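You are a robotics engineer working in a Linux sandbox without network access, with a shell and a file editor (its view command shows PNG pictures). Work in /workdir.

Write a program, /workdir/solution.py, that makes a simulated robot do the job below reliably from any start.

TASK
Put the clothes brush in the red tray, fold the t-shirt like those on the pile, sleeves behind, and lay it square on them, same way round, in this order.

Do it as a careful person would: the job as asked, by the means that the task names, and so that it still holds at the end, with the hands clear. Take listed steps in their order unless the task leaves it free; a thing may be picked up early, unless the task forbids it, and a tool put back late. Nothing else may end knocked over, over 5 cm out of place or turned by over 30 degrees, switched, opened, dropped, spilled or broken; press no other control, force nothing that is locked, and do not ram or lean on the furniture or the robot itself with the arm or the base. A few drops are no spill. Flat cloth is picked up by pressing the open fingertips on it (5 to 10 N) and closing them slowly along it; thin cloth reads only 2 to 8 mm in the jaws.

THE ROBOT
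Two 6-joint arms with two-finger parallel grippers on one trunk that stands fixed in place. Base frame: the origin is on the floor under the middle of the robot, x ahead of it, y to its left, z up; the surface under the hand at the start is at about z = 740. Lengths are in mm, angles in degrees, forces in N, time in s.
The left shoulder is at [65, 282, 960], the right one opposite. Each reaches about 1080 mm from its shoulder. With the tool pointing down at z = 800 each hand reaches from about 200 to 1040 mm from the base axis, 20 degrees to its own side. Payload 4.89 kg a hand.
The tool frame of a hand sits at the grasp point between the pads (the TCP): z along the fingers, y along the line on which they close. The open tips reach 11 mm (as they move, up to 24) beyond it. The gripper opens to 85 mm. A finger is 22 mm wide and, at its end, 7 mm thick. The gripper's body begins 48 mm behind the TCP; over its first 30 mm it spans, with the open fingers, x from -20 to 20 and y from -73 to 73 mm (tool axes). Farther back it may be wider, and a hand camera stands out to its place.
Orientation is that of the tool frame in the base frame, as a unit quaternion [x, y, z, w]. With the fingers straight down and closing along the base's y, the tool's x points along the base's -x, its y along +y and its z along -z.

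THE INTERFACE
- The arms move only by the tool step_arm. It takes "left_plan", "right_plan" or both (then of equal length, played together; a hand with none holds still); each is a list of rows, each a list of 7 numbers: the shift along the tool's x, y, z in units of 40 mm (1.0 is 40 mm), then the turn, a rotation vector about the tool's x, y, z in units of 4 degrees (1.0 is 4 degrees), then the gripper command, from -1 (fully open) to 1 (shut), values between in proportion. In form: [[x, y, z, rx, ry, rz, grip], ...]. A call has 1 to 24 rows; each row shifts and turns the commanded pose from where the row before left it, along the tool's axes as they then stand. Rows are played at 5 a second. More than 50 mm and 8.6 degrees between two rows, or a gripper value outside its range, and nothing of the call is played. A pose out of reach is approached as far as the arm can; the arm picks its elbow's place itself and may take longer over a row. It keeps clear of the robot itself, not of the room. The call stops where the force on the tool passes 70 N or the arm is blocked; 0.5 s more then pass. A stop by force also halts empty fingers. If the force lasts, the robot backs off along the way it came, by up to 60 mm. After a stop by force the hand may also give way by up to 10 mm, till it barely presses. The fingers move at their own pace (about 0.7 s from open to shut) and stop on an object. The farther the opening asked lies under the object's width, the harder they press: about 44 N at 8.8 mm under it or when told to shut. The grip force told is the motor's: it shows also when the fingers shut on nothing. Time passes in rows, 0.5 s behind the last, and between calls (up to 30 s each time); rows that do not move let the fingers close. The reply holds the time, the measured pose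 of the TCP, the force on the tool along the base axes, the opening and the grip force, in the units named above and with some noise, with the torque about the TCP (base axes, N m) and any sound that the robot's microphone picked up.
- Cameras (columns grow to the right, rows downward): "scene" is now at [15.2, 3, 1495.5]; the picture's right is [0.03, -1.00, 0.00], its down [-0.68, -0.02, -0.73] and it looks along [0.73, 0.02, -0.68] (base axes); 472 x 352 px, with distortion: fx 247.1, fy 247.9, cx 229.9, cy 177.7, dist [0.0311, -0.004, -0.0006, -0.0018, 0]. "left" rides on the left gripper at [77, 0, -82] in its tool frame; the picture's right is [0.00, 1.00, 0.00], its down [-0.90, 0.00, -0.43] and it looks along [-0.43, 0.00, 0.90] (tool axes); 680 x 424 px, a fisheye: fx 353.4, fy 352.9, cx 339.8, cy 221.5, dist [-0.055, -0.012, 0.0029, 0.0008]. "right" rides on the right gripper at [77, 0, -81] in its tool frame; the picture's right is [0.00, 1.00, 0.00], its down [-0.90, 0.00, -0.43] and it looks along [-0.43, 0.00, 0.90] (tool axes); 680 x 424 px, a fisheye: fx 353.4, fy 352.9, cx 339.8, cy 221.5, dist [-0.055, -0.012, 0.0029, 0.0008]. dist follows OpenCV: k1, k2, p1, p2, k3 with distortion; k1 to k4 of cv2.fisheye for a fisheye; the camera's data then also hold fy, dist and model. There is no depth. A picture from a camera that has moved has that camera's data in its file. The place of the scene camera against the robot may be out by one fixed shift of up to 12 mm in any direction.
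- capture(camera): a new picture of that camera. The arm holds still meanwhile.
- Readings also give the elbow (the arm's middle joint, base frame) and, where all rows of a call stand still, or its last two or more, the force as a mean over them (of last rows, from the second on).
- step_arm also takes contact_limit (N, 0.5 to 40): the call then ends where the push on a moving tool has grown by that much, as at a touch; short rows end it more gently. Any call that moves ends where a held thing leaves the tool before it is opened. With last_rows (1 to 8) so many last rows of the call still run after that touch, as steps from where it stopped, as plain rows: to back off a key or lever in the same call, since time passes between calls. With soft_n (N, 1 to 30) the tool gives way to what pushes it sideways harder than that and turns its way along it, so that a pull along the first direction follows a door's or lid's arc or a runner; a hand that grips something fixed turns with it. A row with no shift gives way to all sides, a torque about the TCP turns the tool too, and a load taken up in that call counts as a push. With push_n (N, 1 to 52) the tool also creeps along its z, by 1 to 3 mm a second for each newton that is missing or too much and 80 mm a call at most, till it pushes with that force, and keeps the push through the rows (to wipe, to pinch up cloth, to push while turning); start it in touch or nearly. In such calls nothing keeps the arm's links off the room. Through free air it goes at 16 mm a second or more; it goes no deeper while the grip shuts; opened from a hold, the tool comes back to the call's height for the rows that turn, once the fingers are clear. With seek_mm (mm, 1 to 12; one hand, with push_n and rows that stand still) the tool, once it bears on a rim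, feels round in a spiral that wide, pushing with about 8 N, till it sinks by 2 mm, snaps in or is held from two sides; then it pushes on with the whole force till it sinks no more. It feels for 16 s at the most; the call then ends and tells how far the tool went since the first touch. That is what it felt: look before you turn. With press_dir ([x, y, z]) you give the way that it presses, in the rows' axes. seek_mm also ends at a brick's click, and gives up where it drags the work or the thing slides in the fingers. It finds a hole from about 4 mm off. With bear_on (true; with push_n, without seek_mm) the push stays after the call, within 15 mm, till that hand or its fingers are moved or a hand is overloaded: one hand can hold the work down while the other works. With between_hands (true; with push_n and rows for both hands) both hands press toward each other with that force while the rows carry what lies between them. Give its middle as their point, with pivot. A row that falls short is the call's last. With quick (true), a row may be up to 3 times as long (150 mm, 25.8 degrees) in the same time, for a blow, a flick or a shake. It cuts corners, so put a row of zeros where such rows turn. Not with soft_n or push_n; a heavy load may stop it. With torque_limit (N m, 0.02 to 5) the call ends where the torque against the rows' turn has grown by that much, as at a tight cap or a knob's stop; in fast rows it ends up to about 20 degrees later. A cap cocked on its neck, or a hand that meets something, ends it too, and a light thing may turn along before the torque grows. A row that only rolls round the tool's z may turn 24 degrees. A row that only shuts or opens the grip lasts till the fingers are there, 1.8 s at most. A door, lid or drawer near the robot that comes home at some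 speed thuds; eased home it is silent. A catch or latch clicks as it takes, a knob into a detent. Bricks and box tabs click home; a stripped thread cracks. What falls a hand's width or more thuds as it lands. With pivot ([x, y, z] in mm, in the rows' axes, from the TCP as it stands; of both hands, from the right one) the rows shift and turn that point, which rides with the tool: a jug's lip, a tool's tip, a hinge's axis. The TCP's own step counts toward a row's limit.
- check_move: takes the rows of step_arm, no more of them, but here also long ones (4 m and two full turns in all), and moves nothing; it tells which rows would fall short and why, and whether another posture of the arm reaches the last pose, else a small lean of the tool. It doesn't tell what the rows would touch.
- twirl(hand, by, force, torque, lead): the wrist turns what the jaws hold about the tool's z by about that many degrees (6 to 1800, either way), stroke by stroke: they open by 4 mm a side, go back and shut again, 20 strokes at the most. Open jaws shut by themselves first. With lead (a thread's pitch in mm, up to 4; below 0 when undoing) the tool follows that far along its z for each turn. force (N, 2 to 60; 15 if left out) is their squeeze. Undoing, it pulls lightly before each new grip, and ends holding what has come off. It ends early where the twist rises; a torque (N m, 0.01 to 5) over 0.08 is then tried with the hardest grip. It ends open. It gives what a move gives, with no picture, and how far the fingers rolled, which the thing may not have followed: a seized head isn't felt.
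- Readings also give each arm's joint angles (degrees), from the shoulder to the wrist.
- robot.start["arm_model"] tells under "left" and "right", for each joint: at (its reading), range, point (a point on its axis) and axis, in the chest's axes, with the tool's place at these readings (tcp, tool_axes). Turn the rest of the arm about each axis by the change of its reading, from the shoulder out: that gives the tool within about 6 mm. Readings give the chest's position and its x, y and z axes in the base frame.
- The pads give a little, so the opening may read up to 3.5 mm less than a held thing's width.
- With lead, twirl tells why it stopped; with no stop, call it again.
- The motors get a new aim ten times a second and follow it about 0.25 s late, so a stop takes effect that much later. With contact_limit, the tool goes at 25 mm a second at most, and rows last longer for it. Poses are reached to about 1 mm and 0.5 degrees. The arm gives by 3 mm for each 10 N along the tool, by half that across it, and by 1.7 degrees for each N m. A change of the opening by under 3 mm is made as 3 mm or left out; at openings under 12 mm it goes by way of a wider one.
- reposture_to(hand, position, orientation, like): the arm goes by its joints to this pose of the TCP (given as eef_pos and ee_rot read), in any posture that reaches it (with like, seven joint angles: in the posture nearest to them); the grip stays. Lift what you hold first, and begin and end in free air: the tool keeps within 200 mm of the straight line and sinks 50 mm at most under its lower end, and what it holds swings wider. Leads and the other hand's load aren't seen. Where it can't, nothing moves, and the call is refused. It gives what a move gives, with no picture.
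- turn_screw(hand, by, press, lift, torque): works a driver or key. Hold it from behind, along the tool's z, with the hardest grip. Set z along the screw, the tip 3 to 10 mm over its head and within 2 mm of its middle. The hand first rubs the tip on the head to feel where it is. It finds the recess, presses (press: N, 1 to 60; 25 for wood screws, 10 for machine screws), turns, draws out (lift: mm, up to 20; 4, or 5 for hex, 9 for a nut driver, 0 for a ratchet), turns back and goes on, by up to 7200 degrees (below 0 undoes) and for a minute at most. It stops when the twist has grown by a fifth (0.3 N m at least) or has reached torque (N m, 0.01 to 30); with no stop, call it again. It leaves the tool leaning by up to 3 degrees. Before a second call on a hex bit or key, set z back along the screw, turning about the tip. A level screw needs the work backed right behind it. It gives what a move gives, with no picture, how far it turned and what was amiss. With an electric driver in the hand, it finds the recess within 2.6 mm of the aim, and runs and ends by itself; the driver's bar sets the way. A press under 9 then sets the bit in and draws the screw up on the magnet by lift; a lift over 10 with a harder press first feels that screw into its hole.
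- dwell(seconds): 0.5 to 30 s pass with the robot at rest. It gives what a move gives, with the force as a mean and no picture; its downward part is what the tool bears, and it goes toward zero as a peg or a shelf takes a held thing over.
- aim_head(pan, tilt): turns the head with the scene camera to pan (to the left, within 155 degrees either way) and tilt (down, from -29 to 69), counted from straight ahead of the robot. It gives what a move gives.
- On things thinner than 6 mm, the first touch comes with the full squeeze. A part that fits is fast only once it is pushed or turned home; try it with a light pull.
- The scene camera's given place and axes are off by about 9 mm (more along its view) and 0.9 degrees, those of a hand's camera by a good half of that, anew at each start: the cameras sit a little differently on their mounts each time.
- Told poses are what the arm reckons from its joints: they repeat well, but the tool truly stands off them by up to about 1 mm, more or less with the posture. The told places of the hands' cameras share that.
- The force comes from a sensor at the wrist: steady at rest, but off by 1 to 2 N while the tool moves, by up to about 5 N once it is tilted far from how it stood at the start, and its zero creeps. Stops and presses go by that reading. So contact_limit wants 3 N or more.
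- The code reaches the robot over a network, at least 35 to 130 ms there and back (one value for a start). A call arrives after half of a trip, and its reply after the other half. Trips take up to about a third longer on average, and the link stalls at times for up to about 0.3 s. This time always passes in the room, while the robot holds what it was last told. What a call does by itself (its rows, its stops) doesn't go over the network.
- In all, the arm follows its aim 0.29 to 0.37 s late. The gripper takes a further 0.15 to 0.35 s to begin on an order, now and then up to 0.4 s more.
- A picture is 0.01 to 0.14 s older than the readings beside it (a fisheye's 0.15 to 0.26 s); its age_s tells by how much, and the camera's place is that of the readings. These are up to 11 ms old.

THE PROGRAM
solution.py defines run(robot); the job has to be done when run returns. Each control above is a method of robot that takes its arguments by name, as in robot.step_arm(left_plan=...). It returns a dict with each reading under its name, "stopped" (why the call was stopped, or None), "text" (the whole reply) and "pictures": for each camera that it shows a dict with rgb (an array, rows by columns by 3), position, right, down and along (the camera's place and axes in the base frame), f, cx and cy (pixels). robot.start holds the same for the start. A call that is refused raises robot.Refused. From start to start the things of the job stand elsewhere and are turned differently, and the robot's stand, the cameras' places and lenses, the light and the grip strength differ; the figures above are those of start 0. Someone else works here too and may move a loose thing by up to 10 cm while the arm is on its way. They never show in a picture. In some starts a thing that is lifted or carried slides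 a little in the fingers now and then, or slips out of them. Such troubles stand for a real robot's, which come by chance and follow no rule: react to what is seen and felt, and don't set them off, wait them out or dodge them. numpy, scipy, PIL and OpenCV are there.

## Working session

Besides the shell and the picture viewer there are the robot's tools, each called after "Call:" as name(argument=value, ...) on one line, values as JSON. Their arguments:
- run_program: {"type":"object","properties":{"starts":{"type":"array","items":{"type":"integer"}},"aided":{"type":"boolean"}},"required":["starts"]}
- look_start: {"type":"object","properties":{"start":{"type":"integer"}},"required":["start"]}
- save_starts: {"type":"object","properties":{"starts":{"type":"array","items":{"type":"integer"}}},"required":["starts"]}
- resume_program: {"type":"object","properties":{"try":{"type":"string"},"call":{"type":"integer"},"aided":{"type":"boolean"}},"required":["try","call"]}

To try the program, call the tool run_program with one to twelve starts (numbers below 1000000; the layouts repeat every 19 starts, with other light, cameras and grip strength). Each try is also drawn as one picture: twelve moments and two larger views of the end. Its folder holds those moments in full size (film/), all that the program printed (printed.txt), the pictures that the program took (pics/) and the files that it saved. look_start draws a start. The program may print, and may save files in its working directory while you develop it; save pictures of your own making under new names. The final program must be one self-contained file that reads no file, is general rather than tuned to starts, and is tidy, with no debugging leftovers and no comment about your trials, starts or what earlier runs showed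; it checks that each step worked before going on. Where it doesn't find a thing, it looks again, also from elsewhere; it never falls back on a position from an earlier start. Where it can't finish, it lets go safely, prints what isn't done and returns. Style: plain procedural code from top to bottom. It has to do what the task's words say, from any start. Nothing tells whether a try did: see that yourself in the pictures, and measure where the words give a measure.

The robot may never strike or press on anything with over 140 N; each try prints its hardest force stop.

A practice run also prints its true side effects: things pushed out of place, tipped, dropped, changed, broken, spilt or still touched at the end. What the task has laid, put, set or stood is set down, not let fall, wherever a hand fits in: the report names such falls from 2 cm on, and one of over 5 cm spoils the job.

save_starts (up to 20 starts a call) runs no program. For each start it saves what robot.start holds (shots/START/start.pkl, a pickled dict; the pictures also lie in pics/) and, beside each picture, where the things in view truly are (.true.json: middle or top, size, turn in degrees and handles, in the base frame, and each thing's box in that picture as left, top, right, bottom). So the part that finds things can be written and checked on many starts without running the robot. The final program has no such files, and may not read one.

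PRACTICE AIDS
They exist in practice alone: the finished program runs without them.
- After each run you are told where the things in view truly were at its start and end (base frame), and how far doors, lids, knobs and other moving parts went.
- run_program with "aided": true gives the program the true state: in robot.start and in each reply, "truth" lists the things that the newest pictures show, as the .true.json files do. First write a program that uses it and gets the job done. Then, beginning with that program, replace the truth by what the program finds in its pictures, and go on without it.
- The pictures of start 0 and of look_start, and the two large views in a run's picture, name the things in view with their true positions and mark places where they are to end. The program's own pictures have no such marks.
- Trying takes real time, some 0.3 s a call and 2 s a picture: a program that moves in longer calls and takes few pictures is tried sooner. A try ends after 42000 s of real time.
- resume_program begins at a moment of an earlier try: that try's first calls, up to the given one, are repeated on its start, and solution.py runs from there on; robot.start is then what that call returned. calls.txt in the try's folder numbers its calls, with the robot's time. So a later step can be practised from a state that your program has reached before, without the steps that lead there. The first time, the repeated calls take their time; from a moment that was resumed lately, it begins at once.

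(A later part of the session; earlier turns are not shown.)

```bash
cd /workdir/dev && cat unf.py fold.py e8.py
```

```text
def tr(tag):
    t = truth()
    if t:
        f = lambda k: np.round(t[k]).astype(int).tolist()
        print("  truth", tag, "H1 H2 S1 S2", f("own_corners"), "neck", f("neck"), "open", t["lies_open"], "top", t["top_z"], "corners", f("corners"))


def carry(h, x, y, z):
    """A pose for a hand that holds cloth, with the pinched ridge pointing at the other hand."""
    return within(h, vec(x, y, z), tool(-90 * SIDE[h]))


def stretch(width, x, y, z, step=100):
    return {**{h: carry(h, x, y + 0.5 * width * SIDE[h], z) for h in HANDS}, "step": step}


def tighten(most):
    """Move the hands apart till the cloth between them pulls; returns the width at which it is just straight."""
    way = unit(pos("left") - pos("right"))
    before = span()
    go({**{h: (pos(h) + 0.5 * most * SIDE[h] * way,) for h in HANDS}, "step": 5}, contact_limit=3)
    print("  tightened", round(before), "to", round(span()))
    say("taut")
    return span() - 10


def holds(h):
    return S["grip"][h] == SHUT and opening(h) > 0.6


def pinch(spots, width=50.0, level=TABLE, force=7.0):
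    """Press the fingertips on the cloth and close them along it. spots: hand -> (point, azimuth of the ridge)."""
    poses = {}
    for h, (p, az, *tilt) in spots.items():
        p = vec(p[0], p[1], level + 8)
        R = within(h, p + 50 * Z, tool(az, *tilt), heading(az + 90))[1]
        poses[h] = (p - 21 * R[:, 2] + 11 * np.hypot(R[0, 2], R[1, 2]) * Z, R)
    print("  pinch", {h: (p.round(), round(az)) for h, (p, az, *_) in spots.items()})
    go({h: (p + 50 * Z, R, gap(width)) for h, (p, R) in poses.items()}, {**poses, "step": 30})
    grips = [gap(width)] * 3 + list(np.linspace(gap(width), SHUT, 4)[1:])
    t = S["last"]["clock"]
    note(S["robot"].step_arm(**{h + "_plan": [[0, 0, 0, 0, 0, 0, float(g)] for g in grips] for h in spots}, push_n=force))
    S["grip"].update({h: SHUT for h in spots})
    say(f"pinched in {S['last']['clock'] - t:.1f}")
    return all(holds(h) for h in spots)


def let_fall(*hands):
    """Frames in which hands let go of the cloth and rise clear of it."""
    low = {h: vec(*pos(h)[:2], max(pos(h)[2] - 50, min(pos(h)[2], TABLE + 60))) for h in hands}
    return [{**{h: (low[h], None, OPEN) for h in hands}, "rows": 3}, {h: (pos(h) + 100 * Z - 40 * X,) for h in hands}]


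def take_tip(h, az, pic=None):
    """Pinch the tip of the shirt that points away from the azimuth az. The hand already hovers near it."""
    for attempt in range(4):
        G, shirt, unseen = shirt_map(look(h) if attempt or pic is None else pic)
        tr("tip")
        P = G[shirt & (G[..., 0] > EDGE + 15)]
        if len(P) < 150:
            go({h: hover(h, pos(h), az, 430)})
            continue
        tip = farthest(P, -heading(az))
        if np.linalg.norm(G[unseen] - tip, axis=1).min() < 12 and attempt < 2:
            go({h: hover(h, tip - 50 * heading(az), az, 300)})
            continue
        inward = unit(P[np.linalg.norm(P - tip, axis=1) < 60].mean(0) - tip)
        if pinch({h: (tip + 24 * inward, az + np.clip(wrap(azimuth(inward) - az), -40, 40))}):
            return
        go({h: (pos(h) + 30 * Z, None, gap(40))}, {h: hover(h, tip, az)})
    raise Trouble("the shirt's tip can't be pinched")


def take_tail():
    """Hang the shirt from the right hand, draw it out over the table, and pinch its far end with the left."""
    top, p, q = vec(720, 140, 1570), pos("right"), pos("left")
    frames = [{"right": carry("right", 0.5 * (p[0] + top[0]), 0.7 * p[1] + 0.3 * top[1], 1150), "step": 120}, {"right": carry("right", *top), "left": REST["left"], "step": 130}]
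    if holds("left"):
        frames = [{"right": (p + 40 * Z,), "left": (q - 60 * Z + 40 * unit(p - q), None, OPEN), "rows": 3}, {**frames[0], "left": (q + 120 * Z - 60 * X,)}, frames[1]]
    go(*frames)
    low = lowest_of(hanging_points(look("scene"), top + 20 * X))
    tr("hang")
    length = np.clip(top[2] - low[2] + 30, 300, 780)
    print("  hang", low.round(), round(length))
    go({"right": carry("right", 740, top[1] - 15, TABLE + length + 15), "step": 130}, {"right": carry("right", 755, top[1] - 0.6 * length, TABLE + 0.6 * length), "step": 100},
       {"right": carry("right", 760, top[1] - length - 40, 890), "left": hover("left", vec(750, top[1] - 50, 0), -90), "step": 100})
    take_tip("left", -90)


def lay_from_both():
    """Hang the shirt between the hands and lay it down away from the robot."""
    width, y = span(), 200.0
    print("SPAN", round(width))
    go(stretch(width - 40, 720, 0.3 * (pos("left") + pos("right"))[1], 1000), stretch(width, 660, y, 1380), {"left": (), "rows": 1})
    low = lowest_of(hanging_points(look("scene"), vec(670, 0, 0)))
    tr("diagonal")
    drop = np.clip(1380 - low[2] + 25, 300, 620)
    print("  low", low.round(), round(drop))
    go(stretch(width, 665, y, TABLE + drop + 10), stretch(width, 990, y, TABLE + max(drop - 290, 130), 70), stretch(width - 10, 990, y, TABLE + 130, 70))


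def take_sleeves():
    """Pass the shirt's tips between the hands till it lies on its face and each hand holds a sleeve."""
    go({"left": REST["left"], "right": hover("right", vec(800, 0, 0), 0, 330), "step": 130})
    for turn in range(8):
        take_tip("right", 0)
        take_tail()
        wide = span() > 620
        lay_from_both()
        if wide:
            go(*let_fall("left"), {"left": hover("left", vec(750, 170, 0), 0, 350), "step": 130}, {"left": (), "rows": 1})
            pic = look("left")
            tr("laid")
            collar = match(pic, NECKLINE, -135, 39, 2.8)
            if collar is not None and not shows_print(pic, collar):
                return take_tip("left", collar[2] + 110, pic)
            go({"left": REST["left"], "step": 130})
        go(*let_fall("right"), {"right": hover("right", vec(750, 90, 0), 0, 330), "step": 130}, {"right": (), "rows": 1})
    raise Trouble("the shirt doesn't open out")


def lay_flat():
    """Hang the shirt by its sleeves and lay it out face up, with its hem along the table's front edge."""
    width, y, top = span(), 130.0, 1340.0
    go(stretch(width - 30, 820, y, 1000), stretch(width - 10, 650, y, top))
    width = tighten(760 - width)
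    P = hanging_points(look("scene"), vec(660, 0, 0))
    tr("sleeves")
    hem = [P[np.abs(P[:, 1] - y - side) < 40] for side in (-120, 120)]
    if not all(map(len, hem)):
        raise Trouble("the shirt doesn't hang from both hands")
    length = np.clip(top - np.mean([lowest_of(Q)[2] for Q in hem]), 440, 580)
    end = min(600 + length, 1085.0)
    height = 135 + 1.6 * (600 + length - end)
    print("  length", round(length), round(end), round(height))
    go(stretch(width, 605, y, TABLE + length + 30, 30), stretch(width, 650, y, TABLE + length - 15, 25), stretch(width, end, y, TABLE + height, 55), stretch(width, end, y, TABLE + 100, 40))
    go(*let_fall(*HANDS), {**{h: hover(h, vec(770, y + 200 * SIDE[h], 0), 0, 300) for h in HANDS}, "step": 130}, {"left": (), "rows": 1})


def gather():
    """Let down what the hands still hold of the shirt in the middle of the table, and take them clear of it."""
    note(S["robot"].step_arm(**{h + "_plan": [[0, 0, 0, 0, 0, 0, S["grip"][h]]] * 3 for h in HANDS}))
    held = [h for h in HANDS if holds(h) and pos(h)[2] > TABLE + 45]
    say(f"gather {held}")
    for h in HANDS:
        if h not in held:
            go({h: (None, None, OPEN), "rows": 1}, {h: (vec(*pos(h)[:2], max(pos(h)[2], 900)),)})
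    for h in HANDS:
        if h not in held:
            go({h: REST[h]})
    if held:
        width = min(span(), 300) * (len(held) - 1)
        go(*[{h: carry(h, x, 150 + 0.5 * width * SIDE[h], z) for h in held} for x, z in ((760, 1300), (780, 1150), (900, 850))])
        go(*let_fall(*held), {h: REST[h] for h in held})


WIDTH, LENGTH = 282.0, 362.0
HEM_HALF = 317.0
HALF_FOLD = vec(665, 265, -15)


def fingertips(h):
    return pos(h) + 24 * ori(h)[:, 2]


def holding(h, p, R):
    """The pose that puts the shut fingertips at p."""
    R = within(h, p - 24 * R[:, 2], R)[1]
    return p - 24 * R[:, 2], R


def take_cross_fold():
    """Pinch the two side seams where the cross fold is to be."""
    spots = {}
    for h in HANDS:
        corner = match(look(h), HEM_CORNERS[h], 0, 24, 3.5)
        if corner is None:
            raise Trouble("a corner of the hem isn't seen")
        spots[h] = on_cloth(corner, HEM_HALF, -16 * SIDE[h])
    tr("flat")
    line = spots["left"] - spots["right"]
    print("  line", np.linalg.norm(line).round(), azimuth(line).round())
    if not pinch({h: (spots[h], azimuth(line) - 90 - 60 * SIDE[h]) for h in HANDS}):
        raise Trouble("the side seams aren't in the hands")


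def fold_across():
    """Lift the shirt by its cross fold and lay it down with the hem under the chest."""
    def at(pose, a, height, step):
        return {**{h: holding(h, world(pose, a, SIDE[h] * width / 2, TABLE + height), tool(pose[2] - 60 * SIDE[h])) for h in HANDS}, "step": step}

    line, middle = fingertips("left") - fingertips("right"), 0.5 * (fingertips("left") + fingertips("right"))
    width = np.linalg.norm(line) - 8
    go(at(vec(*middle[:2], azimuth(line) - 90), -20, 200, 70), at(HALF_FOLD, 360, LENGTH + 70, 70))
    tighten(60)
    width = np.linalg.norm(fingertips("left") - fingertips("right")) - 8
    look("scene"); tr("across")
    go(at(HALF_FOLD, 400, LENGTH + 8, 30), at(HALF_FOLD, 340, LENGTH - 17, 30), at(HALF_FOLD, 0, 12, 40))
    back = -heading(HALF_FOLD[2])
    go({**{h: (pos(h) + 8 * back, None, gap(50)) for h in HANDS}, "rows": 3}, {**{h: (pos(h) + 20 * back + 70 * Z,) for h in HANDS}, "step": 35},
       {"left": hover("left", world(HALF_FOLD, 150, -40), 0, 400), "right": REST["right"], "step": 130}, {"left": (), "rows": 1})


def measure_half():
    pic = look("left")
    tr("half")
    collar = match(pic, COLLAR, HALF_FOLD[2], 24, 3.5)
    if collar is None:
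        raise Trouble("the collar isn't seen")
    G, shirt, unseen = shirt_map(pic, TABLE + 8)
    P = G[shirt]
    edge = {b: edge_along(P, world(HALF_FOLD, 60, b, TABLE + 8), -heading(HALF_FOLD[2])) for b in (-WIDTH / 2, 0, WIDTH / 2)}
    chest = print_pose(pic, TABLE + 6, lambda G: outside_of(G, S["pile"], (200, 155), 10) > 0)
    print("  half: collar", local(collar, HALF_FOLD).round(), (collar[2] - HALF_FOLD[2]).round(1), "edge", [local(e, collar).round() for e in edge.values()], "chest", None if chest is None else local(chest, collar).round())
    S["ends"] = {"left": edge[-WIDTH / 2] + 22 * heading(HALF_FOLD[2]), "right": world(collar, -90, -WIDTH / 2)}
    S["shirt"] = P


def see_pile():
    pic = view("right", S["pile"][:2] - (70, 0))
    pose = find(pic, cloth(pic), PILE, S["pile"])
    print("  pile", pose, [(t["centre"], square(t["yaw"] + 90)) for t in S["shot"].get("truth") or [] if t["name"] == "folded teal t-shirt"])
    if pose is None:
        raise Trouble("the pile isn't seen")
    S["pile"] = pose
    return pose


def fetch_pile():
    """Press the open fingertips on the pile and slide it to where both hands reach all of it."""
    go({"left": REST["left"], "step": 130})
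    S["home"] = pose = see_pile()
    goal = next(vec(725, y) for y in np.arange(-200, -500, -5.0) if outside_of(S["shirt"], vec(725, y, pose[2]), (186, 143), 0).min() > 14)
    print("  goal", goal)
    for attempt in range(3):
        shift = vec(*(goal - pose[:2]), 0)
        if np.linalg.norm(shift) < 16:
            return
        drag("right", world(pose, 15, 0, 777), pose[2], OPEN, shift, 14)
        S["pile"] = vec(*goal, pose[2])
        pose = see_pile()


def take_fold_line():
    """Pinch all layers at both ends of the right fold line."""
    ends = S["ends"]
    az = azimuth(ends["right"] - ends["left"])
    go({"left": (ends["left"] + vec(-60, 80, 200), tool(az, 18), gap(50)), "right": (*within("right", ends["right"] + vec(0, -60, 200), tool(az)), gap(50))})
    if not pinch({"left": (ends["left"], az, 18), "right": (ends["right"], az)}):
        raise Trouble("the fold line isn't in the hands")


def fold_sides():
    """Lay the left side on the pile on its face, turn back over it, and set the right fold on the pile's edge."""
    def at(pose, b, z, step):
        return {"left": holding("left", world(pose, -161, b, z), tool(pose[2], 10)),
                "right": holding("right", world(pose, length - 161, b, z), rot(heading(pose[2]), 15) @ tool(pose[2])), "step": step}

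    pile, top = S["pile"], PILE_TOP
    line = fingertips("right") - fingertips("left")
    length = np.linalg.norm(line) - 5
    lying = vec(*(fingertips("left") + 161 * unit(line))[:2], azimuth(line))
    go(at(lying, 10, TABLE + 150, 50), at(lying, -40, TABLE + 420, 70), at(vec(760, -50, -10), 0, top + 540, 70))
    tighten(50)
    length = np.linalg.norm(fingertips("left") - fingertips("right")) - 8
    look("scene"); tr("line")
    go(at(pile, -50, top + 530, 40), {"left": (), "rows": 4})
    look("scene"); tr("over")
    go(at(pile, -40, top + 491, 20), at(pile, 110, top + 364, 40), at(pile, 215, top + 270, 30))
    look("scene"); tr("turn")
    go(at(pile, 14 - WIDTH / 2, top + 12, 35))
    look("scene"); tr("down")
    out = heading(pile[2] - 90)
    go({**{h: (pos(h) + 14 * out, None, gap(40)) for h in HANDS}, "rows": 3}, {**{h: (pos(h) + 20 * out + 90 * Z,) for h in HANDS}, "step": 35}, {"left": REST["left"], "step": 130})


def check_stack():
    pile = S["pile"]
    pic = view("right", pile[:2] - (70, 0))
    tr("stack")
    chest = print_pose(pic, 790, lambda G: outside_of(G, pile, (200, 155), 10) < 0)
    print("  stack", pile.round(1), "chest", None if chest is None else (local(chest, pile).round(), wrap(chest[2] - pile[2]).round()))
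    go({"right": (vec(520, pile[1], 1000), tool(0, 20), OPEN)}, {"right": (), "rows": 1})
    look("right")
    go({"right": REST["right"], "left": (world(pile, 0, 300, 900), tool(-90, 50), OPEN)}, {"left": (), "rows": 1})
    look("left")
    go({"left": REST["left"], "step": 130})


def return_pile():
    """Push the pile back to its place with the tips of the open fingers, along its own axes."""
    for attempt in range(3):
        pose = S["pile"]
        a, b = local(S["home"], pose)
        if np.hypot(a, b) < 18:
            return
        for way, half, length in ((pose[2] - 90, 143, -b), (pose[2], 186, a)):
            if length > 10:
                d, R = heading(way), tool(way, 10)
                p = vec(*pose[:2], 747.5) - half * d - 11 * R[:, 2] - 10 * d
                go({"right": (p - 35 * d + 110 * Z, R, OPEN)}, {"right": (p - 35 * d,), "step": 40}, {"right": (p + length * d,), "step": 20},
                   {"right": (p + (length - 30) * d,), "step": 30}, {"right": (p + (length - 40) * d + 110 * Z,)})
                pose = pose + vec(*(length * d)[:2], 0)
        S["pile"] = pose
        see_pile()
    tr("home")


def return_tray():
    go({"right": REST["right"], "step": 130})
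    S["tray"] = search(tray_in, "left", S["tray"], 300)[0]
    move_tray(S["tray_home"])
    go({"left": REST["left"]})
    look("scene"); tr("end")


def survey():
    S["pile"] = search(pile_in, "right", (850, -370))
    brush, level = search(brush_in, "right", S["pile"])
    calibrate("right", brown, BRUSH, brush)
    S["pile"] = search(pile_in, "right", S["pile"][:2] - (70, 0))
    tray = search(tray_in, "left", (800, 430))[0]
    calibrate("left", red, TRAY, tray)
    S["tray"] = search(tray_in, "left", tray, 300)[0]
    print("found", S["pile"], S["tray"])
    brush_to_tray(*search(brush_in, "right", brush, 300))
    S["tray_home"] = S["tray"]
    move_tray(vec(740, 880, 10))


def run(robot):
    import pickle, glob, traceback
    np.set_printoptions(suppress=True, linewidth=200)
    begin(robot)
    steps = [survey, take_sleeves, lay_flat, take_cross_fold, fold_across, measure_half, fetch_pile, take_fold_line, fold_sides, check_stack, return_pile, return_tray]
    key = lambda: np.array([S["last"]["clock"], *pos("left"), *pos("right")])
    first = 0
    if robot.start["clock"] > 1:
        saved = min((pickle.load(open(f, "rb")) for f in glob.glob("/workdir/dev/state/*.pkl")), key=lambda d: np.abs(d["key"] - key()).sum())
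        print("resumed", saved["step"], (saved["key"] - key()).round(1), saved["run"])
        S.update(saved["S"])
        first = [f.__name__ for f in steps].index(saved["step"])
        for h, m in S["mount"].items():
            print("calibrated", h, m.round(2))
    import os
    name = os.path.basename(os.getcwd())
    for attempt in range(3):
        try:
            for f in steps[first:]:
                print("STEP", f.__name__, "clock", S["last"]["clock"], "real", round(time.time() - S["t0"]))
                pickle.dump({"key": key(), "step": f.__name__, "run": name, "S": {k: v for k, v in S.items() if k not in ("robot", "last", "shot", "t0")}}, open(f"/workdir/dev/state/{name}_{attempt}_{f.__name__}.pkl", "wb"))
                f()
                if f.__name__ == STOP:
                    break
            return
        except Trouble as e:
            say("TROUBLE " + str(e))
            look("scene"); tr("trouble")
            if f is survey or "lost" not in str(e) and "both hands" not in str(e) or "home" in S:
                return
            gather()
            first = 1
        except Exception:
            print(traceback.format_exc())
            return


STOP = ""
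```

```bash
cd /workdir/dev && cat cam.py vis.py rig.py
```

```text
def project(pic, P, widest=1.15):
    d = np.asarray(P, float) - pic["position"]
    x, y, z = d @ pic["right"], d @ pic["down"], d @ pic["along"]
    k = pic["dist"]
    if pic["model"] == "fisheye":
        r = np.hypot(x, y) + 1e-9
        t = np.arctan2(r, z)
        s = t * (1 + k[0] * t**2 + k[1] * t**4 + k[2] * t**6 + k[3] * t**8) / r
        u, v = x * s, y * s
        seen = t < widest
    else:
        seen = (z > 1) & (np.hypot(x, y) < 1.9 * z)
        x, y = x / np.maximum(z, 1), y / np.maximum(z, 1)
        r2 = x * x + y * y
        s = 1 + k[0] * r2 + k[1] * r2**2 + k[4] * r2**3
        u = x * s + 2 * k[2] * x * y + k[3] * (r2 + 2 * x * x)
        v = y * s + k[2] * (r2 + 2 * y * y) + 2 * k[3] * x * y
    uv = np.stack([u * pic["f"] + pic["cx"], v * pic["fy"] + pic["cy"]], -1)
    return np.where(seen[..., None], uv, -1000.0)


def rays(pic, uv):
    uv = np.asarray(uv, float)
    K = np.array([[pic["f"], 0, pic["cx"]], [0, pic["fy"], pic["cy"]], [0, 0, 1]])
    pts = uv.reshape(-1, 1, 2)
    if pic["model"] == "fisheye":
        n = cv2.fisheye.undistortPoints(pts, K, np.array(pic["dist"], float))
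    else:
        n = cv2.undistortPoints(pts, K, np.array(pic["dist"], float))
    n = n.reshape(uv.shape)
    d = n[..., :1] * pic["right"] + n[..., 1:] * pic["down"] + pic["along"]
    return d / np.linalg.norm(d, axis=-1, keepdims=True)


def on_level(pic, uv, z):
    d = rays(pic, uv)
    return pic["position"] + d * ((z - pic["position"][2]) / d[..., 2:])


def remount(pic, error):
    """A camera's place, and the turn of its axes, when it sits off its mount by this shift and turn (its own axes)."""
    axes = np.column_stack([pic["right"], pic["down"], pic["along"]])
    return pic["position"] + axes @ error[:3], Rot.from_rotvec(axes @ np.radians(error[3:])).as_matrix()


TABLE = 740.0
EDGE = 605.0
PILE_TOP = 779.0
GRID = 3.0
DOT_HUES = ((300, 355), (5, 36), (38, 75), (100, 160), (208, 250))
PILE = {"half": (182.0, 137.0), "round": 14.0, "top": 777.0, "foot": 745.0, "taper": 0.0}
TRAY = {"half": (92.0, 57.0), "round": 14.0, "top": 774.0, "foot": 742.0, "taper": 9.0}
BRUSH = {"half": (58.0, 18.5), "round": 18.0, "top": 805.0, "foot": 795.0, "taper": 0.0}
NECKLINE = np.array([(-76, -230), (-48, -170), (-14, -88), (-2, -74), (-14, -57), (-22, -30), (-24, 5), (-18, 48)], float)
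COLLAR = np.array([(-48, -170), (-14, -88), (-2, -74), (-14, -57), (-22, -30), (-24, 0), (-22, 30), (-14, 57), (-2, 74), (-14, 88), (-48, 170)], float)
HEM_CORNERS = {"left": np.array([(310, 6), (0, 0), (0, -200)], float), "right": np.array([(0, 200), (0, 0), (310, -6)], float)}
TIPPED_BRUSH = {"half": (56.0, 8.0), "round": 7.0, "top": 815.0, "foot": 785.0, "taper": 0.0}


def hsv_of(pic):
    if "hsv" not in pic:
        pic["hsv"] = cv2.split(cv2.cvtColor(cv2.GaussianBlur(pic["rgb"].astype(np.float32) / 255, (0, 0), 0.8), cv2.COLOR_RGB2HSV))
    return pic["hsv"]


def teal(pic):
    hue, sat, val = hsv_of(pic)
    return ndimage.binary_opening((hue > 150) & (hue < 199) & (sat > 0.25) & (sat * val > 0.025), np.ones((2, 2)))


def cloth(pic):
    """Teal fabric with its print."""
    return ndimage.binary_fill_holes(ndimage.binary_closing(np.pad(teal(pic), 3, "edge"), iterations=2))[3:-3, 3:-3]


def red(pic):
    hue, sat, val = hsv_of(pic)
    return ndimage.binary_fill_holes(((hue < 18) | (hue > 345)) & (sat > 0.55) & (val > 0.12))


def brown(pic):
    hue, sat, val = hsv_of(pic)
    wood = (hue > 3) & (hue < 36) & (val > 0.08)
    return ndimage.binary_fill_holes(wood & np.where(cloth(pic), sat > 0.3, (sat > 0.42) & (hue < 29)) & ~ndimage.binary_opening(red(pic), iterations=12))


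def hidden(pic):
    """Pixels that show the hand's own fingers or lie outside the lens."""
    if "hidden" not in pic:
        v, u = np.indices(pic["rgb"].shape[:2])
        out = np.zeros(v.shape, np.uint8)
        if pic["model"] == "fisheye":
            out[np.hypot(u - pic["cx"], v - pic["cy"]) > 0.95 * pic["f"]] = 1
            p, R, half = pic["tool"]
            reach = 27 - 0.3 * half
            for s in (-1, 1):
                for x, ys, zs in ((14, (half - 2, half + 13), (-25, reach)), (17, (half - 2, half + 32), (-50, reach - 44)), (20, (-2, 75), (-60, -46))):
                    box = np.array([(a, s * b, c) for a in (-x, x) for b in ys for c in zs])
                    cv2.fillConvexPoly(out, cv2.convexHull(project(pic, p + box @ R.T, 1.5).astype(np.int32)), 1)
        out[:2] = out[-2:] = out[:, :2] = out[:, -2:] = 1
        pic["hidden"] = out > 0
    return pic["hidden"]


def sample(mask, uv, outside=False):
    u, v = np.rint(uv[..., 0]).astype(int), np.rint(uv[..., 1]).astype(int)
    inside = (u >= 0) & (v >= 0) & (u < mask.shape[1]) & (v < mask.shape[0])
    return np.where(inside, mask[np.clip(v, 0, mask.shape[0] - 1), np.clip(u, 0, mask.shape[1] - 1)], outside)


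def ground(z, mm=4.0):
    """Points of a level grid over the table."""
    x, y = np.meshgrid(np.arange(440, 1300, mm), np.arange(-700, 1000, mm), indexing="ij")
    return np.stack([x, y, np.full_like(x, z)], -1)


def outline(pic, mask, z):
    """The mask's rim where it is seen against the background, as points at the height z."""
    rims, _ = cv2.findContours(cv2.resize(mask.astype(np.uint8), None, fx=3, fy=3, interpolation=cv2.INTER_NEAREST), cv2.RETR_EXTERNAL, cv2.CHAIN_APPROX_NONE)
    uv = (np.vstack([r[::3, 0] for r in rims if len(r) > 60] + [np.zeros((1, 2))]) - 1) / 3
    uv = uv[~sample(ndimage.binary_dilation(hidden(pic), iterations=3), uv, True)]
    return on_level(pic, uv, z)[:, :2] if len(uv) else np.zeros((0, 2))


def local(P, pose):
    """Points in the axes of a pose (x, y, azimuth)."""
    return (P[..., :2] - pose[:2]) @ rot(Z, pose[2])[:2, :2]


def world(pose, a, b, z=TABLE):
    return vec(pose[0], pose[1], z) + a * heading(pose[2]) + b * heading(pose[2] + 90)


def outside_of(P, pose, half, radius):
    """How far points lie outside a rectangle with round corners."""
    d = np.abs(local(P, pose)) - half + radius
    return np.linalg.norm(np.maximum(d, 0), axis=-1) + np.minimum(d.max(-1), 0) - radius


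def find(pic, mask, shape, near=None):
    """Pose (x, y, azimuth) of a thing of known shape that shows as the mask, or None."""
    half, mm = np.array(shape["half"]), 4.0 if shape["half"][0] > 80 else 2.0
    G = ground(shape["top"], mm)
    if near is not None:
        i, j = np.nonzero(np.abs(G[..., :2] - near[:2]).max(-1) < half[0] + 190)
        G = G[i.min():i.max(), j.min():j.max()]
    uv = project(pic, G)
    seen = ~sample(hidden(pic), uv, True)
    vote = np.where(seen, 2.0 * sample(mask, uv) - 1, 0).astype(np.float32)
    n = int(np.hypot(*half) * 1.25 / mm)
    K = np.stack(np.meshgrid(*[np.arange(-n, n + 1) * mm] * 2, indexing="ij"), -1)
    best = (-9, None)
    for az in np.arange(-90, 90, 7.5):
        d = outside_of(K, vec(0, 0, az), half, shape["round"])
        inner, band = d < 0, (d > 0.08 * half[1]) & (d < 0.35 * half[1])
        score = cv2.filter2D(vote, -1, (inner / inner.sum() - 0.6 * band / band.sum()).astype(np.float32), borderType=cv2.BORDER_CONSTANT)
        at = np.unravel_index(score.argmax(), score.shape)
        best = max(best, (score[at], (*G[at][:2], az)))
    if best[0] < 0.8:
        return None
    pose = np.array(best[1])
    if shape is PILE:
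        pose[2] = collar_way(pic, pose)
    rim = rim_rays(pic, mask, shape, pose)
    if len(rim) < 30:
        return None
    fit = optimize.least_squares(lambda q: np.append(misfit(pic["position"], rim, shape, q) - q[3], 0.1 * np.sqrt(len(rim)) * q[3]), np.append(pose, 0), loss="soft_l1", f_scale=1.5)
    S["fit"] = (best[0], np.median(np.abs(fit.fun)), fit.x[3])
    return fit.x[:3]


def pile_in(pic):
    return find(pic, cloth(pic), PILE, S.get("pile"))


def tray_in(pic):
    """The tray's pose and whether the brush lies in it, or None."""
    pose = find(pic, red(pic), TRAY)
    if pose is None:
        return None
    hue = hsv_of(pic)[0]
    a, b = np.meshgrid(np.arange(-72, 73, 3.0), np.arange(-40, 41, 3.0))
    return pose, sample((hue > 11) & (hue < 36), project(pic, world(pose, a[..., None], b[..., None], 770))).mean() > 0.07


def brush_in(pic):
    """The brush's pose and the level that it lies on, upright or on its side, or None."""
    for shape in (BRUSH, TIPPED_BRUSH):
        for level in (PILE_TOP, TABLE):
            pose = find(pic, brown(pic), {**shape, "top": shape["top"] + level - PILE_TOP, "foot": shape["foot"] + level - PILE_TOP})
            if pose is not None and (outside_of(pose, S["pile"], PILE["half"], 0) < 0) == (level == PILE_TOP):
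                return pose, level
    return None


def collar_way(pic, pose):
    """Azimuth of a folded shirt's collar end: the white lettering lies in the other half."""
    hue, sat, val = hsv_of(pic)
    a, b = np.meshgrid(np.arange(-130, 131, 3.0), np.arange(-90, 91, 3.0))
    uv = project(pic, world(pose, a[..., None], b[..., None], PILE["top"]))
    white = sample((sat < 0.25) & (val > np.median(sample(val, uv))) & ~hidden(pic), uv)
    return (pose[2] + (180 if white.sum() > 60 and a[white].mean() > 0 else 0) + 180) % 360 - 180


def rim_rays(pic, mask, shape, pose):
    """Sight lines to the part of the mask's rim that belongs to a thing at about this pose."""
    P = outline(pic, mask, shape["top"])
    P = P[np.abs(outside_of(P, pose, shape["half"], shape["round"])) < 12 + 0.2 * shape["half"][1]]
    if shape is PILE:
        P = P[local(P, pose)[:, 0] < 135]
    return np.column_stack([P, np.full(len(P), shape["top"])]) - pic["position"]


def misfit(eye, rim, shape, pose):
    """How far sight lines pass outside a thing."""
    top, foot = (eye + rim * (shape[k] - eye[2]) / rim[:, 2:] for k in ("top", "foot"))
    half = np.array(shape["half"])
    return np.minimum(outside_of(top, pose, half, shape["round"]), outside_of(foot, pose, half - shape["taper"], shape["round"]))


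def calibrate(h, masker, shape, pose):
    """Find how a hand's camera really sits on its mount, from several views of one rigid thing."""
    views = []
    for back, side, rise, spin in ((70, 0, 110, 0), (30, 60, 300, 85), (0, -50, 130, -70), (30, -60, 300, -85), (150, 0, 350, 0)):
        go({h: within(h, vec(pose[0] - back, pose[1] + side, shape["top"] + rise), tool(0, 10, spin)), "step": 130}, {h: (), "rows": 2})
        pic = look(h)
        pose = find(pic, masker(pic), shape, pose) if not views else pose
        if pose is None:
            return
        views.append((pic, rim_rays(pic, masker(pic), shape, pose)[::2]))

    def errors(q):
        out = [q[:3] / 3.0, q[3:6] / 0.3, q[9:] / 3.0]
        for pic, rim in views:
            eye, turn = remount(pic, q[:6])
            e = misfit(eye, rim @ turn.T, shape, q[6:9]) - q[9] - q[10] * np.linalg.norm(rim, axis=1) / pic["f"]
            out.append(np.sign(e) * np.sqrt(np.log1p(e * e)) * 8 / np.sqrt(len(rim) + 16))
        return np.concatenate(out)

    fit = optimize.least_squares(errors, np.concatenate([np.zeros(6), pose, np.zeros(2)]))
    print("calibrated", h, fit.x.round(1), "cost", round(fit.cost, 1))
    if np.abs(fit.x[:3]).max() < 20 and np.abs(fit.x[3:6]).max() < 1.6:
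        S["mount"][h] = fit.x[:6]


def pile_cover(pic):
    """Where the pile shows in a picture."""
    a, b, z = np.meshgrid(np.linspace(-200, 200, 9), np.linspace(-155, 155, 9), [738, 785])
    uv = project(pic, world(S["pile"], a[..., None], b[..., None], 0) + z[..., None] * Z, 1.5).reshape(-1, 2)
    uv = uv[uv[:, 0] > -900]
    cover = np.zeros(pic["rgb"].shape[:2], np.uint8)
    if len(uv) > 2:
        cv2.fillConvexPoly(cover, cv2.convexHull(uv.astype(np.int32)), 1)
    return ndimage.binary_dilation(cover, iterations=2 if pic["model"] == "fisheye" else 6)


def largest(mask):
    labels, n = ndimage.label(mask)
    return labels == np.bincount(labels.ravel(), minlength=2)[1:].argmax() + 1


def shirt_map(pic, z=TABLE + 4):
    """A grid over the table, the part of it that the shirt covers, and the part that can't be seen."""
    G = ground(z, GRID)
    G = G[G[:, 0, 0] > EDGE - 20]
    uv = project(pic, G)
    unseen = sample(hidden(pic) | pile_cover(pic), uv, True)
    return G, largest(ndimage.binary_opening(sample(cloth(pic), uv) & ~unseen)), unseen


def nearest(P, p):
    return P[np.argmin(np.linalg.norm(P - p, axis=1))]


def farthest(P, way):
    """The tip of the points that lies farthest along a way."""
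    reach = P @ way
    return nearest(P, P[reach > reach.max() - 4].mean(0))


def well_inside(G, shirt, p, margin):
    """The point nearest to p that lies this far inside the shirt's outline."""
    inner = ndimage.distance_transform_edt(shirt) * GRID > margin
    if not inner.any():
        raise Trouble("too little of the shirt is seen")
    q = nearest(G[inner], p)
    return p if np.linalg.norm(q - p) < GRID else q


def edge_along(P, origin, way):
    """Where a line from the origin along a way leaves the points."""
    on_line = P[np.linalg.norm(np.cross(P - origin, way), axis=1) < 2 * GRID]
    if not len(on_line):
        raise Trouble("the shirt's edge isn't seen")
    return origin + way * np.max((on_line - origin) @ way)


def trace(line):
    """Points along a polyline, denser where its corners are close, and their normals to the left."""
    P = np.vstack([np.linspace(a, b, max(5, int(np.linalg.norm(b - a) / 14)), endpoint=False) for a, b in zip(line, line[1:])])
    d = np.gradient(P, axis=0)
    return P, d[:, ::-1] * (-1, 1) / np.linalg.norm(d, axis=1, keepdims=True)


def on_cloth(pose, a, b):
    """Like world, for a pose whose fourth number is the shear of the fabric."""
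    return world(pose, a, b + pose[3] * a)


def match(pic, line, az, spread, tolerance):
    """Pose of a piece of the shirt's outline, which has the cloth on its left and is turned to about az; or None."""
    G, shirt, unseen = shirt_map(pic)
    rim = shirt & ndimage.binary_dilation(~shirt & ~unseen)
    if not rim.any():
        return None
    distance = ndimage.distance_transform_edt(~rim)
    depth = GRID * ndimage.gaussian_filter(np.where(shirt, 0.5 + distance, 0.5 - distance), 0.6)
    P, normal = trace(line)

    def at(grid, Q):
        return ndimage.map_coordinates(grid, np.moveaxis((Q[..., :2] - G[0, 0, :2]) / GRID, -1, 0), order=1, mode="nearest")

    def errors(q):
        Q = on_cloth(q, P[:, :1], P[:, 1:])
        e = np.where(at(1.0 * unseen, Q) > 0.5, 4.0, at(depth, Q))
        return np.append(5 * np.sign(e) * np.sqrt(np.log1p(e * e / 25)), 60 * q[3])

    spots, guesses = G[distance < 3][::3, :2], []
    for turn in np.arange(az - spread, az + spread + 1, 3.0):
        cost = sum(np.minimum(np.abs(at(depth, spots[:, None] + (P + inset * normal) @ rot(Z, turn)[:2, :2].T) - inset), 9).mean(1) for inset in (-6, 6))
        guesses.append((cost.min(), (*spots[cost.argmin()], turn, 0.0)))
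    fits = [optimize.least_squares(errors, guess, x_scale=(1, 1, 0.5, 0.01)) for _, guess in sorted(guesses)[:10]]
    fit = min(fits, key=lambda f: f.cost)
    rms = np.sqrt(np.mean(fit.fun**2))
    print("  match", fit.x.round(2), "rms", rms.round(1), "others", sorted({round(float(np.sqrt(np.mean(f.fun**2))), 1) for f in fits})[1:4])
    S["match"] = fit.x
    return fit.x if rms < tolerance else None


def print_pose(pic, z, where):
    """Pose of the row of five dots on the chest: their middle and the way to the collar. where tells the points to search."""
    hue, sat, val = hsv_of(pic)
    G = ground(z, 2.0)
    uv = project(pic, G)
    chest = sample(cloth(pic) & ~hidden(pic) & (sat > 0.3), uv) & where(G)
    hues = sample(hue, uv, 0.0)
    places, dots = [], []
    for place, (low, high) in zip((2, 1, 0, -1, -2), DOT_HUES):
        dot = largest(ndimage.binary_opening(chest & ((hues - low) % 360 < (high - low) % 360), iterations=2))
        if 250 < 4 * dot.sum() < 1400:
            places.append(place)
            dots.append(G[dot].mean(0))
    if len(dots) < 3:
        return None
    left, middle = np.polyfit(places, dots, 1)
    error = np.linalg.norm(np.outer(places, left) + middle - dots, axis=1).max()
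    print("  dots", places, middle.round(), "pitch", np.linalg.norm(left).round(1), "error", error.round(1))
    if not 21 < np.linalg.norm(left) < 33 or error > 11:
        return None
    return vec(*middle[:2], azimuth(left) - 90)


def shows_print(pic, collar):
    """Whether the chest under this collar shows the dots and the lettering."""
    hue, sat, val = hsv_of(pic)
    a, b = np.meshgrid(np.arange(-290, -170, 2.0), np.arange(-90, 40, 2.0))
    uv = project(pic, world(collar, a[..., None], b[..., None], TABLE + 4))
    share = sample(cloth(pic) & ~teal(pic) & ~hidden(pic) & (val > np.median(sample(val, uv))), uv).mean()
    print("  print share", share.round(3))
    return share > 0.03


def hanging_points(pic, top):
    """The cloth that hangs under the point top, as points on the upright plane through it."""
    v, u = np.nonzero(largest(ndimage.binary_opening(cloth(pic) & ~pile_cover(pic), iterations=2)))
    if len(u) < 200:
        raise Trouble("the shirt isn't seen hanging")
    d = rays(pic, np.stack([u, v], -1))
    return pic["position"] + d * (top[0] - pic["position"][0]) / d[:, :1]


def lowest_of(P):
    return P[P[:, 2] < P[:, 2].min() + 8].mean(0)


def print_share(pic):
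    """How much of the shirt in view is covered by the coloured dots and the lettering."""
    hue, sat, val = hsv_of(pic)
    shirt = ndimage.binary_erosion(largest(cloth(pic) & ~pile_cover(pic)), iterations=3)
    return (shirt & ~teal(pic) & (val > np.median(val[shirt]))).sum() / max(shirt.sum(), 1)


REST = {"left": (vec(560, 520, 1080), tool(0, 10), OPEN), "right": (vec(560, -480, 1080), tool(0, 10), OPEN)}


def hover(h, spot, az=0.0, height=250.0):
    """Where a hand that is turned to the azimuth az sees a spot of the table, clear of its own fingers."""
    p = vec(spot[0], spot[1], TABLE + height)
    for _ in range(8):
        R = within(h, p, tool(az))[1]
        eye, sight = p + R @ vec(77, 0, -82), R @ vec(-0.23, 0, 1)
        p[:2] += 0.35 * (spot[:2] - (eye + sight * (TABLE - eye[2]) / sight[2])[:2])
    return (*within(h, p, tool(az)), OPEN)


def view(h, spot, height=430.0, az=0.0):
    go({h: hover(h, spot, az, height), "step": 130}, {h: (), "rows": 1})
    return look(h)


def search(finder, hand, spot, height=430.0):
    """Look for a thing at a spot, then all over the table."""
    for h, where in [(hand, spot)] + [(h, (850, y * SIDE[h])) for y in (400, 50, 700) for h in HANDS]:
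        found = finder(view(h, where, height))
        if found is not None:
            return found
        go({h: REST[h] for h in HANDS})
        height = 430.0
    raise Trouble("a thing isn't found")


def square(az):
    return (az + 90) % 180 - 90


def lower_to_touch(h, z):
    """Set down what the hand holds; it should touch with the hand at about the height z."""
    go({h: (vec(*pos(h)[:2], z - 12),)}, contact_limit=4)


def let_go(h, width, rise=110):
    go({h: (None, None, gap(width)), "rows": 1}, {h: (pos(h) + 40 * Z,), "step": 40}, {h: (pos(h) + rise * Z,)})


def drag(h, p, az, grip, shift, force):
    """Press the fingertips on the point p of a thing and slide it over the table."""
    R = within(h, p + 80 * Z, tool(az), heading(az + 90))[1]
    go({h: (p + 80 * Z, R, grip)}, {h: (p + 32 * Z,), "step": 30}, {h: (p + (8 if grip == OPEN else 24) * Z,), "step": 8})
    go({h: (), "rows": 2}, {h: (pos(h) + shift + 3 * unit(shift),), "step": 18}, push_n=force, press_dir=list(-R[2]))
    say("dragged")
    note(S["robot"].step_arm(**{h + "_plan": rows_for(h, [(pos(h) + 30 * Z, R, grip)])}))


def grip_brush(h, pose, level):
    p = vec(*pose[:2], level + 25)
    go({h: (*within(h, p + 80 * Z, tool(square(pose[2])), heading(pose[2] + 90)), gap(72))}, {h: (p + 32 * Z,), "step": 35})
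    go({h: (p,)}, contact_limit=8)
    go({h: (None, None, gap(24)), "rows": 1})
    if not 26 < opening(h) < 50:
        raise Trouble("the brush isn't in the hand")
    S["brush_grip"] = pos(h)[2] - level


def pass_brush():
    """Carry the brush low over the table to where the left hand reaches it."""
    p, under = pos("right"), S["brush_grip"]
    go({"right": (p + 18 * Z,), "step": 18}, {"right": (vec(672, p[1], p[2] + 18), tool(75)), "step": 50}, {"right": (vec(672, -140, TABLE + under + 22), tool(90)), "step": 50},
       {"right": (vec(675, 120, TABLE + under + 22), tool(60)), "step": 60}, {"right": (vec(690, 200, TABLE + under + 20), tool(30)), "step": 50})
    lower_to_touch("right", TABLE + under)
    let_go("right", 70)


def set_brush_in(tray):
    p = pos("left")
    go({"left": (p + 55 * Z,), "step": 30}, {"left": (world(tray, 0, 6, p[2] + 55), tool(square(tray[2]))), "step": 50})
    lower_to_touch("left", p[2] + 4)
    if pos("left")[2] > p[2] + 26:
        go({"left": (pos("left") + 45 * Z,), "step": 30}, {"left": (vec(*p[:2], pos("left")[2] + 45),), "step": 50})
        lower_to_touch("left", p[2])
    let_go("left", 52, 60)


def brush_to_tray(brush, level):
    for attempt in range(8):
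        h = "left" if brush[1] > 50 else "right"
        print("brush", brush.round(), level, truth("clothes brush"))
        try:
            if level == TABLE and outside_of(brush, S["pile"], PILE["half"], 0) < 55:
                drag(h, vec(*brush[:2], TABLE + 38), square(brush[2]), SHUT, 45 * unit(vec(*(brush - S["pile"])[:2], 0)), 6)
            else:
                grip_brush(h, brush, level)
                pass_brush() if h == "right" else set_brush_in(S["tray"])
        except Trouble as trouble:
            say(str(trouble))
            let_go(h, 72)
        spot = pos(h)
        if h == "left":
            S["tray"], filled = search(tray_in, "left", S["tray"], 300)
            if filled:
                return
        elif spot[1] > 50:
            go({"right": REST["right"], "step": 130})
        brush, level = search(brush_in, "left" if spot[1] > 50 else "right", spot, 260)
    raise Trouble("the brush isn't in the tray")


def move_tray(goal):
    """Slide the tray by one of its long walls."""
    for wall in (-52, 52) * 3:
        tray = S["tray"]
        go({"left": (world(tray, 0, wall, 840), tool(tray[2]), gap(32))}, {"left": (world(tray, 0, wall, 803),), "step": 30})
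        go({"left": (world(tray, 0, wall, 783),)}, contact_limit=8)
        go({"left": (None, None, SHUT), "rows": 1})
        try:
            if holds("left"):
                go({"left": (world(goal, 0, wall, 785), tool(goal[2])), "step": 50})
        except Trouble as trouble:
            say(str(trouble))
        let_go("left", 32)
        S["tray"], filled = search(tray_in, "left", pos("left"), 300)
        print("tray", S["tray"].round(), filled)
        if np.linalg.norm((S["tray"] - goal)[:2]) < 20:
            return
    raise Trouble("the tray can't be moved")
```

Call:
run_program(starts=[2,3,5,6,8,4], aided=true)

```text
start 2: the program ran to its end; ended at 140 s after 83 calls; force stops 0; side effects: tee caddy was pushed out of place; tee pile is still touched; studio tee is still touched; picture: runs/022_start2/film.png
truly, at the start (base frame, mm): clothes brush middle [912.0, -307.0, 795.0], turned -80.0 degrees; tee caddy top [822.0, 452.0, 744.0], turned -73.0 degrees; teal t-shirt middle [893.0, -12.0, 784.0], its own corners (two of the hem, then the upper outer ends) [[885.0, 82.0, 743.0], [911.0, -23.0, 742.0], [767.0, 68.0, 752.0], [952.0, 57.0, 741.0]], the middle of its top edge [861.0, -121.0, 744.0], 12% lying open; folded teal t-shirt middle [922.0, -326.0, 769.0], turned -94.0 degrees; folded teal t-shirt middle [916.0, -320.0, 750.0], turned -97.0 degrees; red tray middle [822.0, 452.0, 757.0], turned -73.0 degrees
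truly, at the end (base frame, mm): clothes brush middle [740.0, 888.0, 760.0], turned -79.0 degrees; tee caddy top [739.0, 883.0, 744.0], turned -79.0 degrees; teal t-shirt middle [1006.0, 110.0, 749.0], its own corners (two of the hem, then the upper outer ends) [[704.0, 369.0, 742.0], [702.0, -118.0, 742.0], [1089.0, -213.0, 750.0], [1073.0, 430.0, 741.0]], the middle of its top edge [1072.0, 87.0, 746.0], 65% lying open; folded teal t-shirt middle [914.0, -320.0, 748.0], turned -96.0 degrees; folded teal t-shirt middle [915.0, -328.0, 765.0], turned -93.0 degrees; dust collector leaflet middle [919.0, -260.0, 513.0], turned -90.0 degrees; cap board middle [940.0, 240.0, 407.0], turned -90.0 degrees

start 3: the program ran to its end; ended at 248 s after 132 calls; force stops 0; side effects: none; picture: runs/022_start3/film.png
truly, at the start (base frame, mm): clothes brush middle [892.0, -370.0, 795.0], turned -89.0 degrees; tee caddy top [839.0, 438.0, 744.0], turned -101.0 degrees; teal t-shirt middle [893.0, -12.0, 784.0], its own corners (two of the hem, then the upper outer ends) [[885.0, 82.0, 743.0], [911.0, -23.0, 742.0], [767.0, 68.0, 752.0], [952.0, 57.0, 741.0]], the middle of its top edge [861.0, -121.0, 744.0], 12% lying open; folded teal t-shirt middle [899.0, -389.0, 769.0], turned -102.0 degrees; folded teal t-shirt middle [894.0, -382.0, 750.0], turned -105.0 degrees
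truly, at the end (base frame, mm): clothes brush middle [838.0, 446.0, 760.0], turned -100.0 degrees; tee caddy top [836.0, 438.0, 744.0], turned -101.0 degrees; teal t-shirt middle [859.0, -364.0, 793.0], its own corners (two of the hem, then the upper outer ends) [[910.0, -384.0, 791.0], [965.0, -471.0, 785.0], [944.0, -332.0, 798.0], [918.0, -388.0, 780.0]], the middle of its top edge [1059.0, -420.0, 781.0], 32% lying open; red tray middle [836.0, 438.0, 757.0], turned -101.0 degrees

start 5: the program ran to its end; ended at 168 s after 95 calls; force stops 1, the hardest at 70 N; side effects: tee caddy was pushed out of place; picture: runs/022_start5/film.png
truly, at the start (base frame, mm): clothes brush middle [922.0, -325.0, 795.0], turned -57.0 degrees; tee caddy top [836.0, 445.0, 744.0], turned -97.0 degrees; teal t-shirt middle [847.0, -29.0, 784.0], its own corners (two of the hem, then the upper outer ends) [[855.0, -122.0, 743.0], [829.0, -18.0, 742.0], [972.0, -109.0, 752.0], [788.0, -97.0, 741.0]], the middle of its top edge [879.0, 81.0, 744.0], 12% lying open
truly, at the end (base frame, mm): clothes brush middle [740.0, 887.0, 760.0], turned -79.0 degrees; tee caddy top [740.0, 881.0, 744.0], turned -80.0 degrees; teal t-shirt middle [1009.0, 113.0, 749.0], its own corners (two of the hem, then the upper outer ends) [[689.0, 341.0, 742.0], [727.0, -136.0, 742.0], [1106.0, -232.0, 741.0], [1085.0, 460.0, 742.0]], the middle of its top edge [1058.0, 108.0, 746.0], 65% lying open; folded teal t-shirt middle [938.0, -338.0, 769.0], turned -71.0 degrees; folded teal t-shirt middle [931.0, -334.0, 750.0], turned -74.0 degrees; dust collector leaflet middle [919.0, -260.0, 513.0], turned -90.0 degrees; cap board middle [940.0, 240.0, 407.0],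 turned -90.0 degrees

start 6: the program ran to its end; ended at 145 s after 89 calls; force stops 1, the hardest at 70 N; side effects: tee caddy was pushed out of place; tee pile is still touched; picture: runs/022_start6/film.png
truly, at the start (base frame, mm): clothes brush middle [927.0, -321.0, 795.0], turned -88.0 degrees; tee caddy top [797.0, 445.0, 744.0], turned -85.0 degrees; teal t-shirt middle [893.0, -12.0, 784.0], its own corners (two of the hem, then the upper outer ends) [[885.0, 82.0, 743.0], [911.0, -22.0, 742.0], [767.0, 69.0, 752.0], [952.0, 57.0, 741.0]], the middle of its top edge [861.0, -121.0, 744.0], 12% lying open; red tray middle [797.0, 445.0, 757.0], turned -85.0 degrees; folded teal t-shirt middle [934.0, -341.0, 769.0], turned -102.0 degrees; folded teal t-shirt middle [929.0, -334.0, 750.0], turned -105.0 degrees
truly, at the end (base frame, mm): clothes brush middle [739.0, 890.0, 760.0], turned -79.0 degrees; tee caddy top [741.0, 881.0, 744.0], turned -80.0 degrees; teal t-shirt middle [1006.0, 121.0, 750.0], its own corners (two of the hem, then the upper outer ends) [[728.0, 341.0, 742.0], [757.0, -115.0, 741.0], [1064.0, -193.0, 741.0], [1100.0, 467.0, 741.0]], the middle of its top edge [1078.0, 109.0, 746.0], 65% lying open; folded teal t-shirt middle [929.0, -335.0, 748.0], turned -105.0 degrees; folded teal t-shirt middle [932.0, -344.0, 762.0], turned -102.0 degrees; dust collector leaflet middle [919.0, -260.0, 513.0], turned -90.0 degrees; cap board middle [940.0, 240.0, 407.0], turned -90.0 degrees

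start 8: the program ran to its end; ended at 143 s after 82 calls; force stops 1, the hardest at 70 N; side effects: tee caddy was pushed out of place; tee pile is still touched; picture: runs/022_start8/film.png
truly, at the start (base frame, mm): clothes brush middle [851.0, -322.0, 795.0], turned -75.0 degrees; tee caddy top [790.0, 441.0, 744.0], turned -114.0 degrees; teal t-shirt middle [893.0, -12.0, 784.0], its own corners (two of the hem, then the upper outer ends) [[885.0, 82.0, 743.0], [911.0, -22.0, 742.0], [767.0, 69.0, 752.0], [952.0, 57.0, 741.0]], the middle of its top edge [861.0, -121.0, 744.0], 12% lying open; face cloth middle [638.0, -802.0, 743.0], its own corners [[740.0, -680.0, 744.0], [524.0, -698.0, 743.0], [540.0, -917.0, 743.0], [757.0, -900.0, 743.0]], 100% lying open; brush cap middle [520.0, -960.0, 779.0], turned -180.0 degrees; brush cap middle [465.0, -990.0, 779.0], turned -180.0 degrees; settled polish bottle middle [520.0, -960.0, 765.0], turned 180.0 degrees; settled polish bottle middle [465.0, -990.0, 765.0], turned 180.0 degrees
truly, at the end (base frame, mm): clothes brush middle [737.0, 892.0, 760.0], turned -80.0 degrees; tee caddy top [740.0, 881.0, 744.0], turned -80.0 degrees; teal t-shirt middle [1010.0, 110.0, 750.0], its own corners (two of the hem, then the upper outer ends) [[733.0, 344.0, 742.0], [740.0, -103.0, 750.0], [1071.0, -207.0, 745.0], [1093.0, 443.0, 745.0]], the middle of its top edge [1084.0, 87.0, 746.0], 64% lying open; folded teal t-shirt middle [863.0, -340.0, 768.0], turned -89.0 degrees; folded teal t-shirt middle [857.0, -334.0, 749.0], turned -92.0 degrees; dust collector leaflet middle [919.0, -260.0, 513.0], turned -90.0 degrees; cap board middle [940.0, 240.0, 407.0], turned -90.0 degrees

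start 4: the program ran to its end; ended at 301 s after 142 calls; force stops 0; side effects: tee caddy was pushed out of place; picture: runs/022_start4/film.png
truly, at the start (base frame, mm): clothes brush middle [821.0, -383.0, 795.0], turned -78.0 degrees; tee caddy top [802.0, 452.0, 744.0], turned -86.0 degrees; teal t-shirt middle [847.0, -28.0, 784.0], its own corners (two of the hem, then the upper outer ends) [[855.0, -122.0, 743.0], [829.0, -18.0, 742.0], [973.0, -109.0, 752.0], [788.0, -97.0, 741.0]], the middle of its top edge [879.0, 81.0, 744.0], 12% lying open; red tray middle [802.0, 452.0, 757.0], turned -86.0 degrees; face cloth middle [638.0, -802.0, 743.0], its own corners [[740.0, -680.0, 744.0], [524.0, -698.0, 743.0], [540.0, -917.0, 743.0], [757.0, -900.0, 743.0]], 100% lying open; brush cap middle [520.0, -960.0, 779.0], turned -180.0 degrees; brush cap middle [465.0, -990.0, 779.0], turned -180.0 degrees; settled polish bottle middle [520.0, -960.0, 765.0], turned 180.0 degrees
truly, at the end (base frame, mm): clothes brush middle [740.0, 891.0, 760.0], turned -79.0 degrees; tee caddy top [738.0, 880.0, 744.0], turned -80.0 degrees; teal t-shirt middle [929.0, 110.0, 755.0], its own corners (two of the hem, then the upper outer ends) [[1082.0, 56.0, 757.0], [1083.0, 192.0, 746.0], [769.0, 148.0, 748.0], [727.0, 20.0, 758.0]], the middle of its top edge [748.0, 98.0, 742.0], 46% lying open; folded teal t-shirt middle [829.0, -398.0, 769.0], turned -93.0 degrees; folded teal t-shirt middle [824.0, -392.0, 750.0], turned -95.0 degrees
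```

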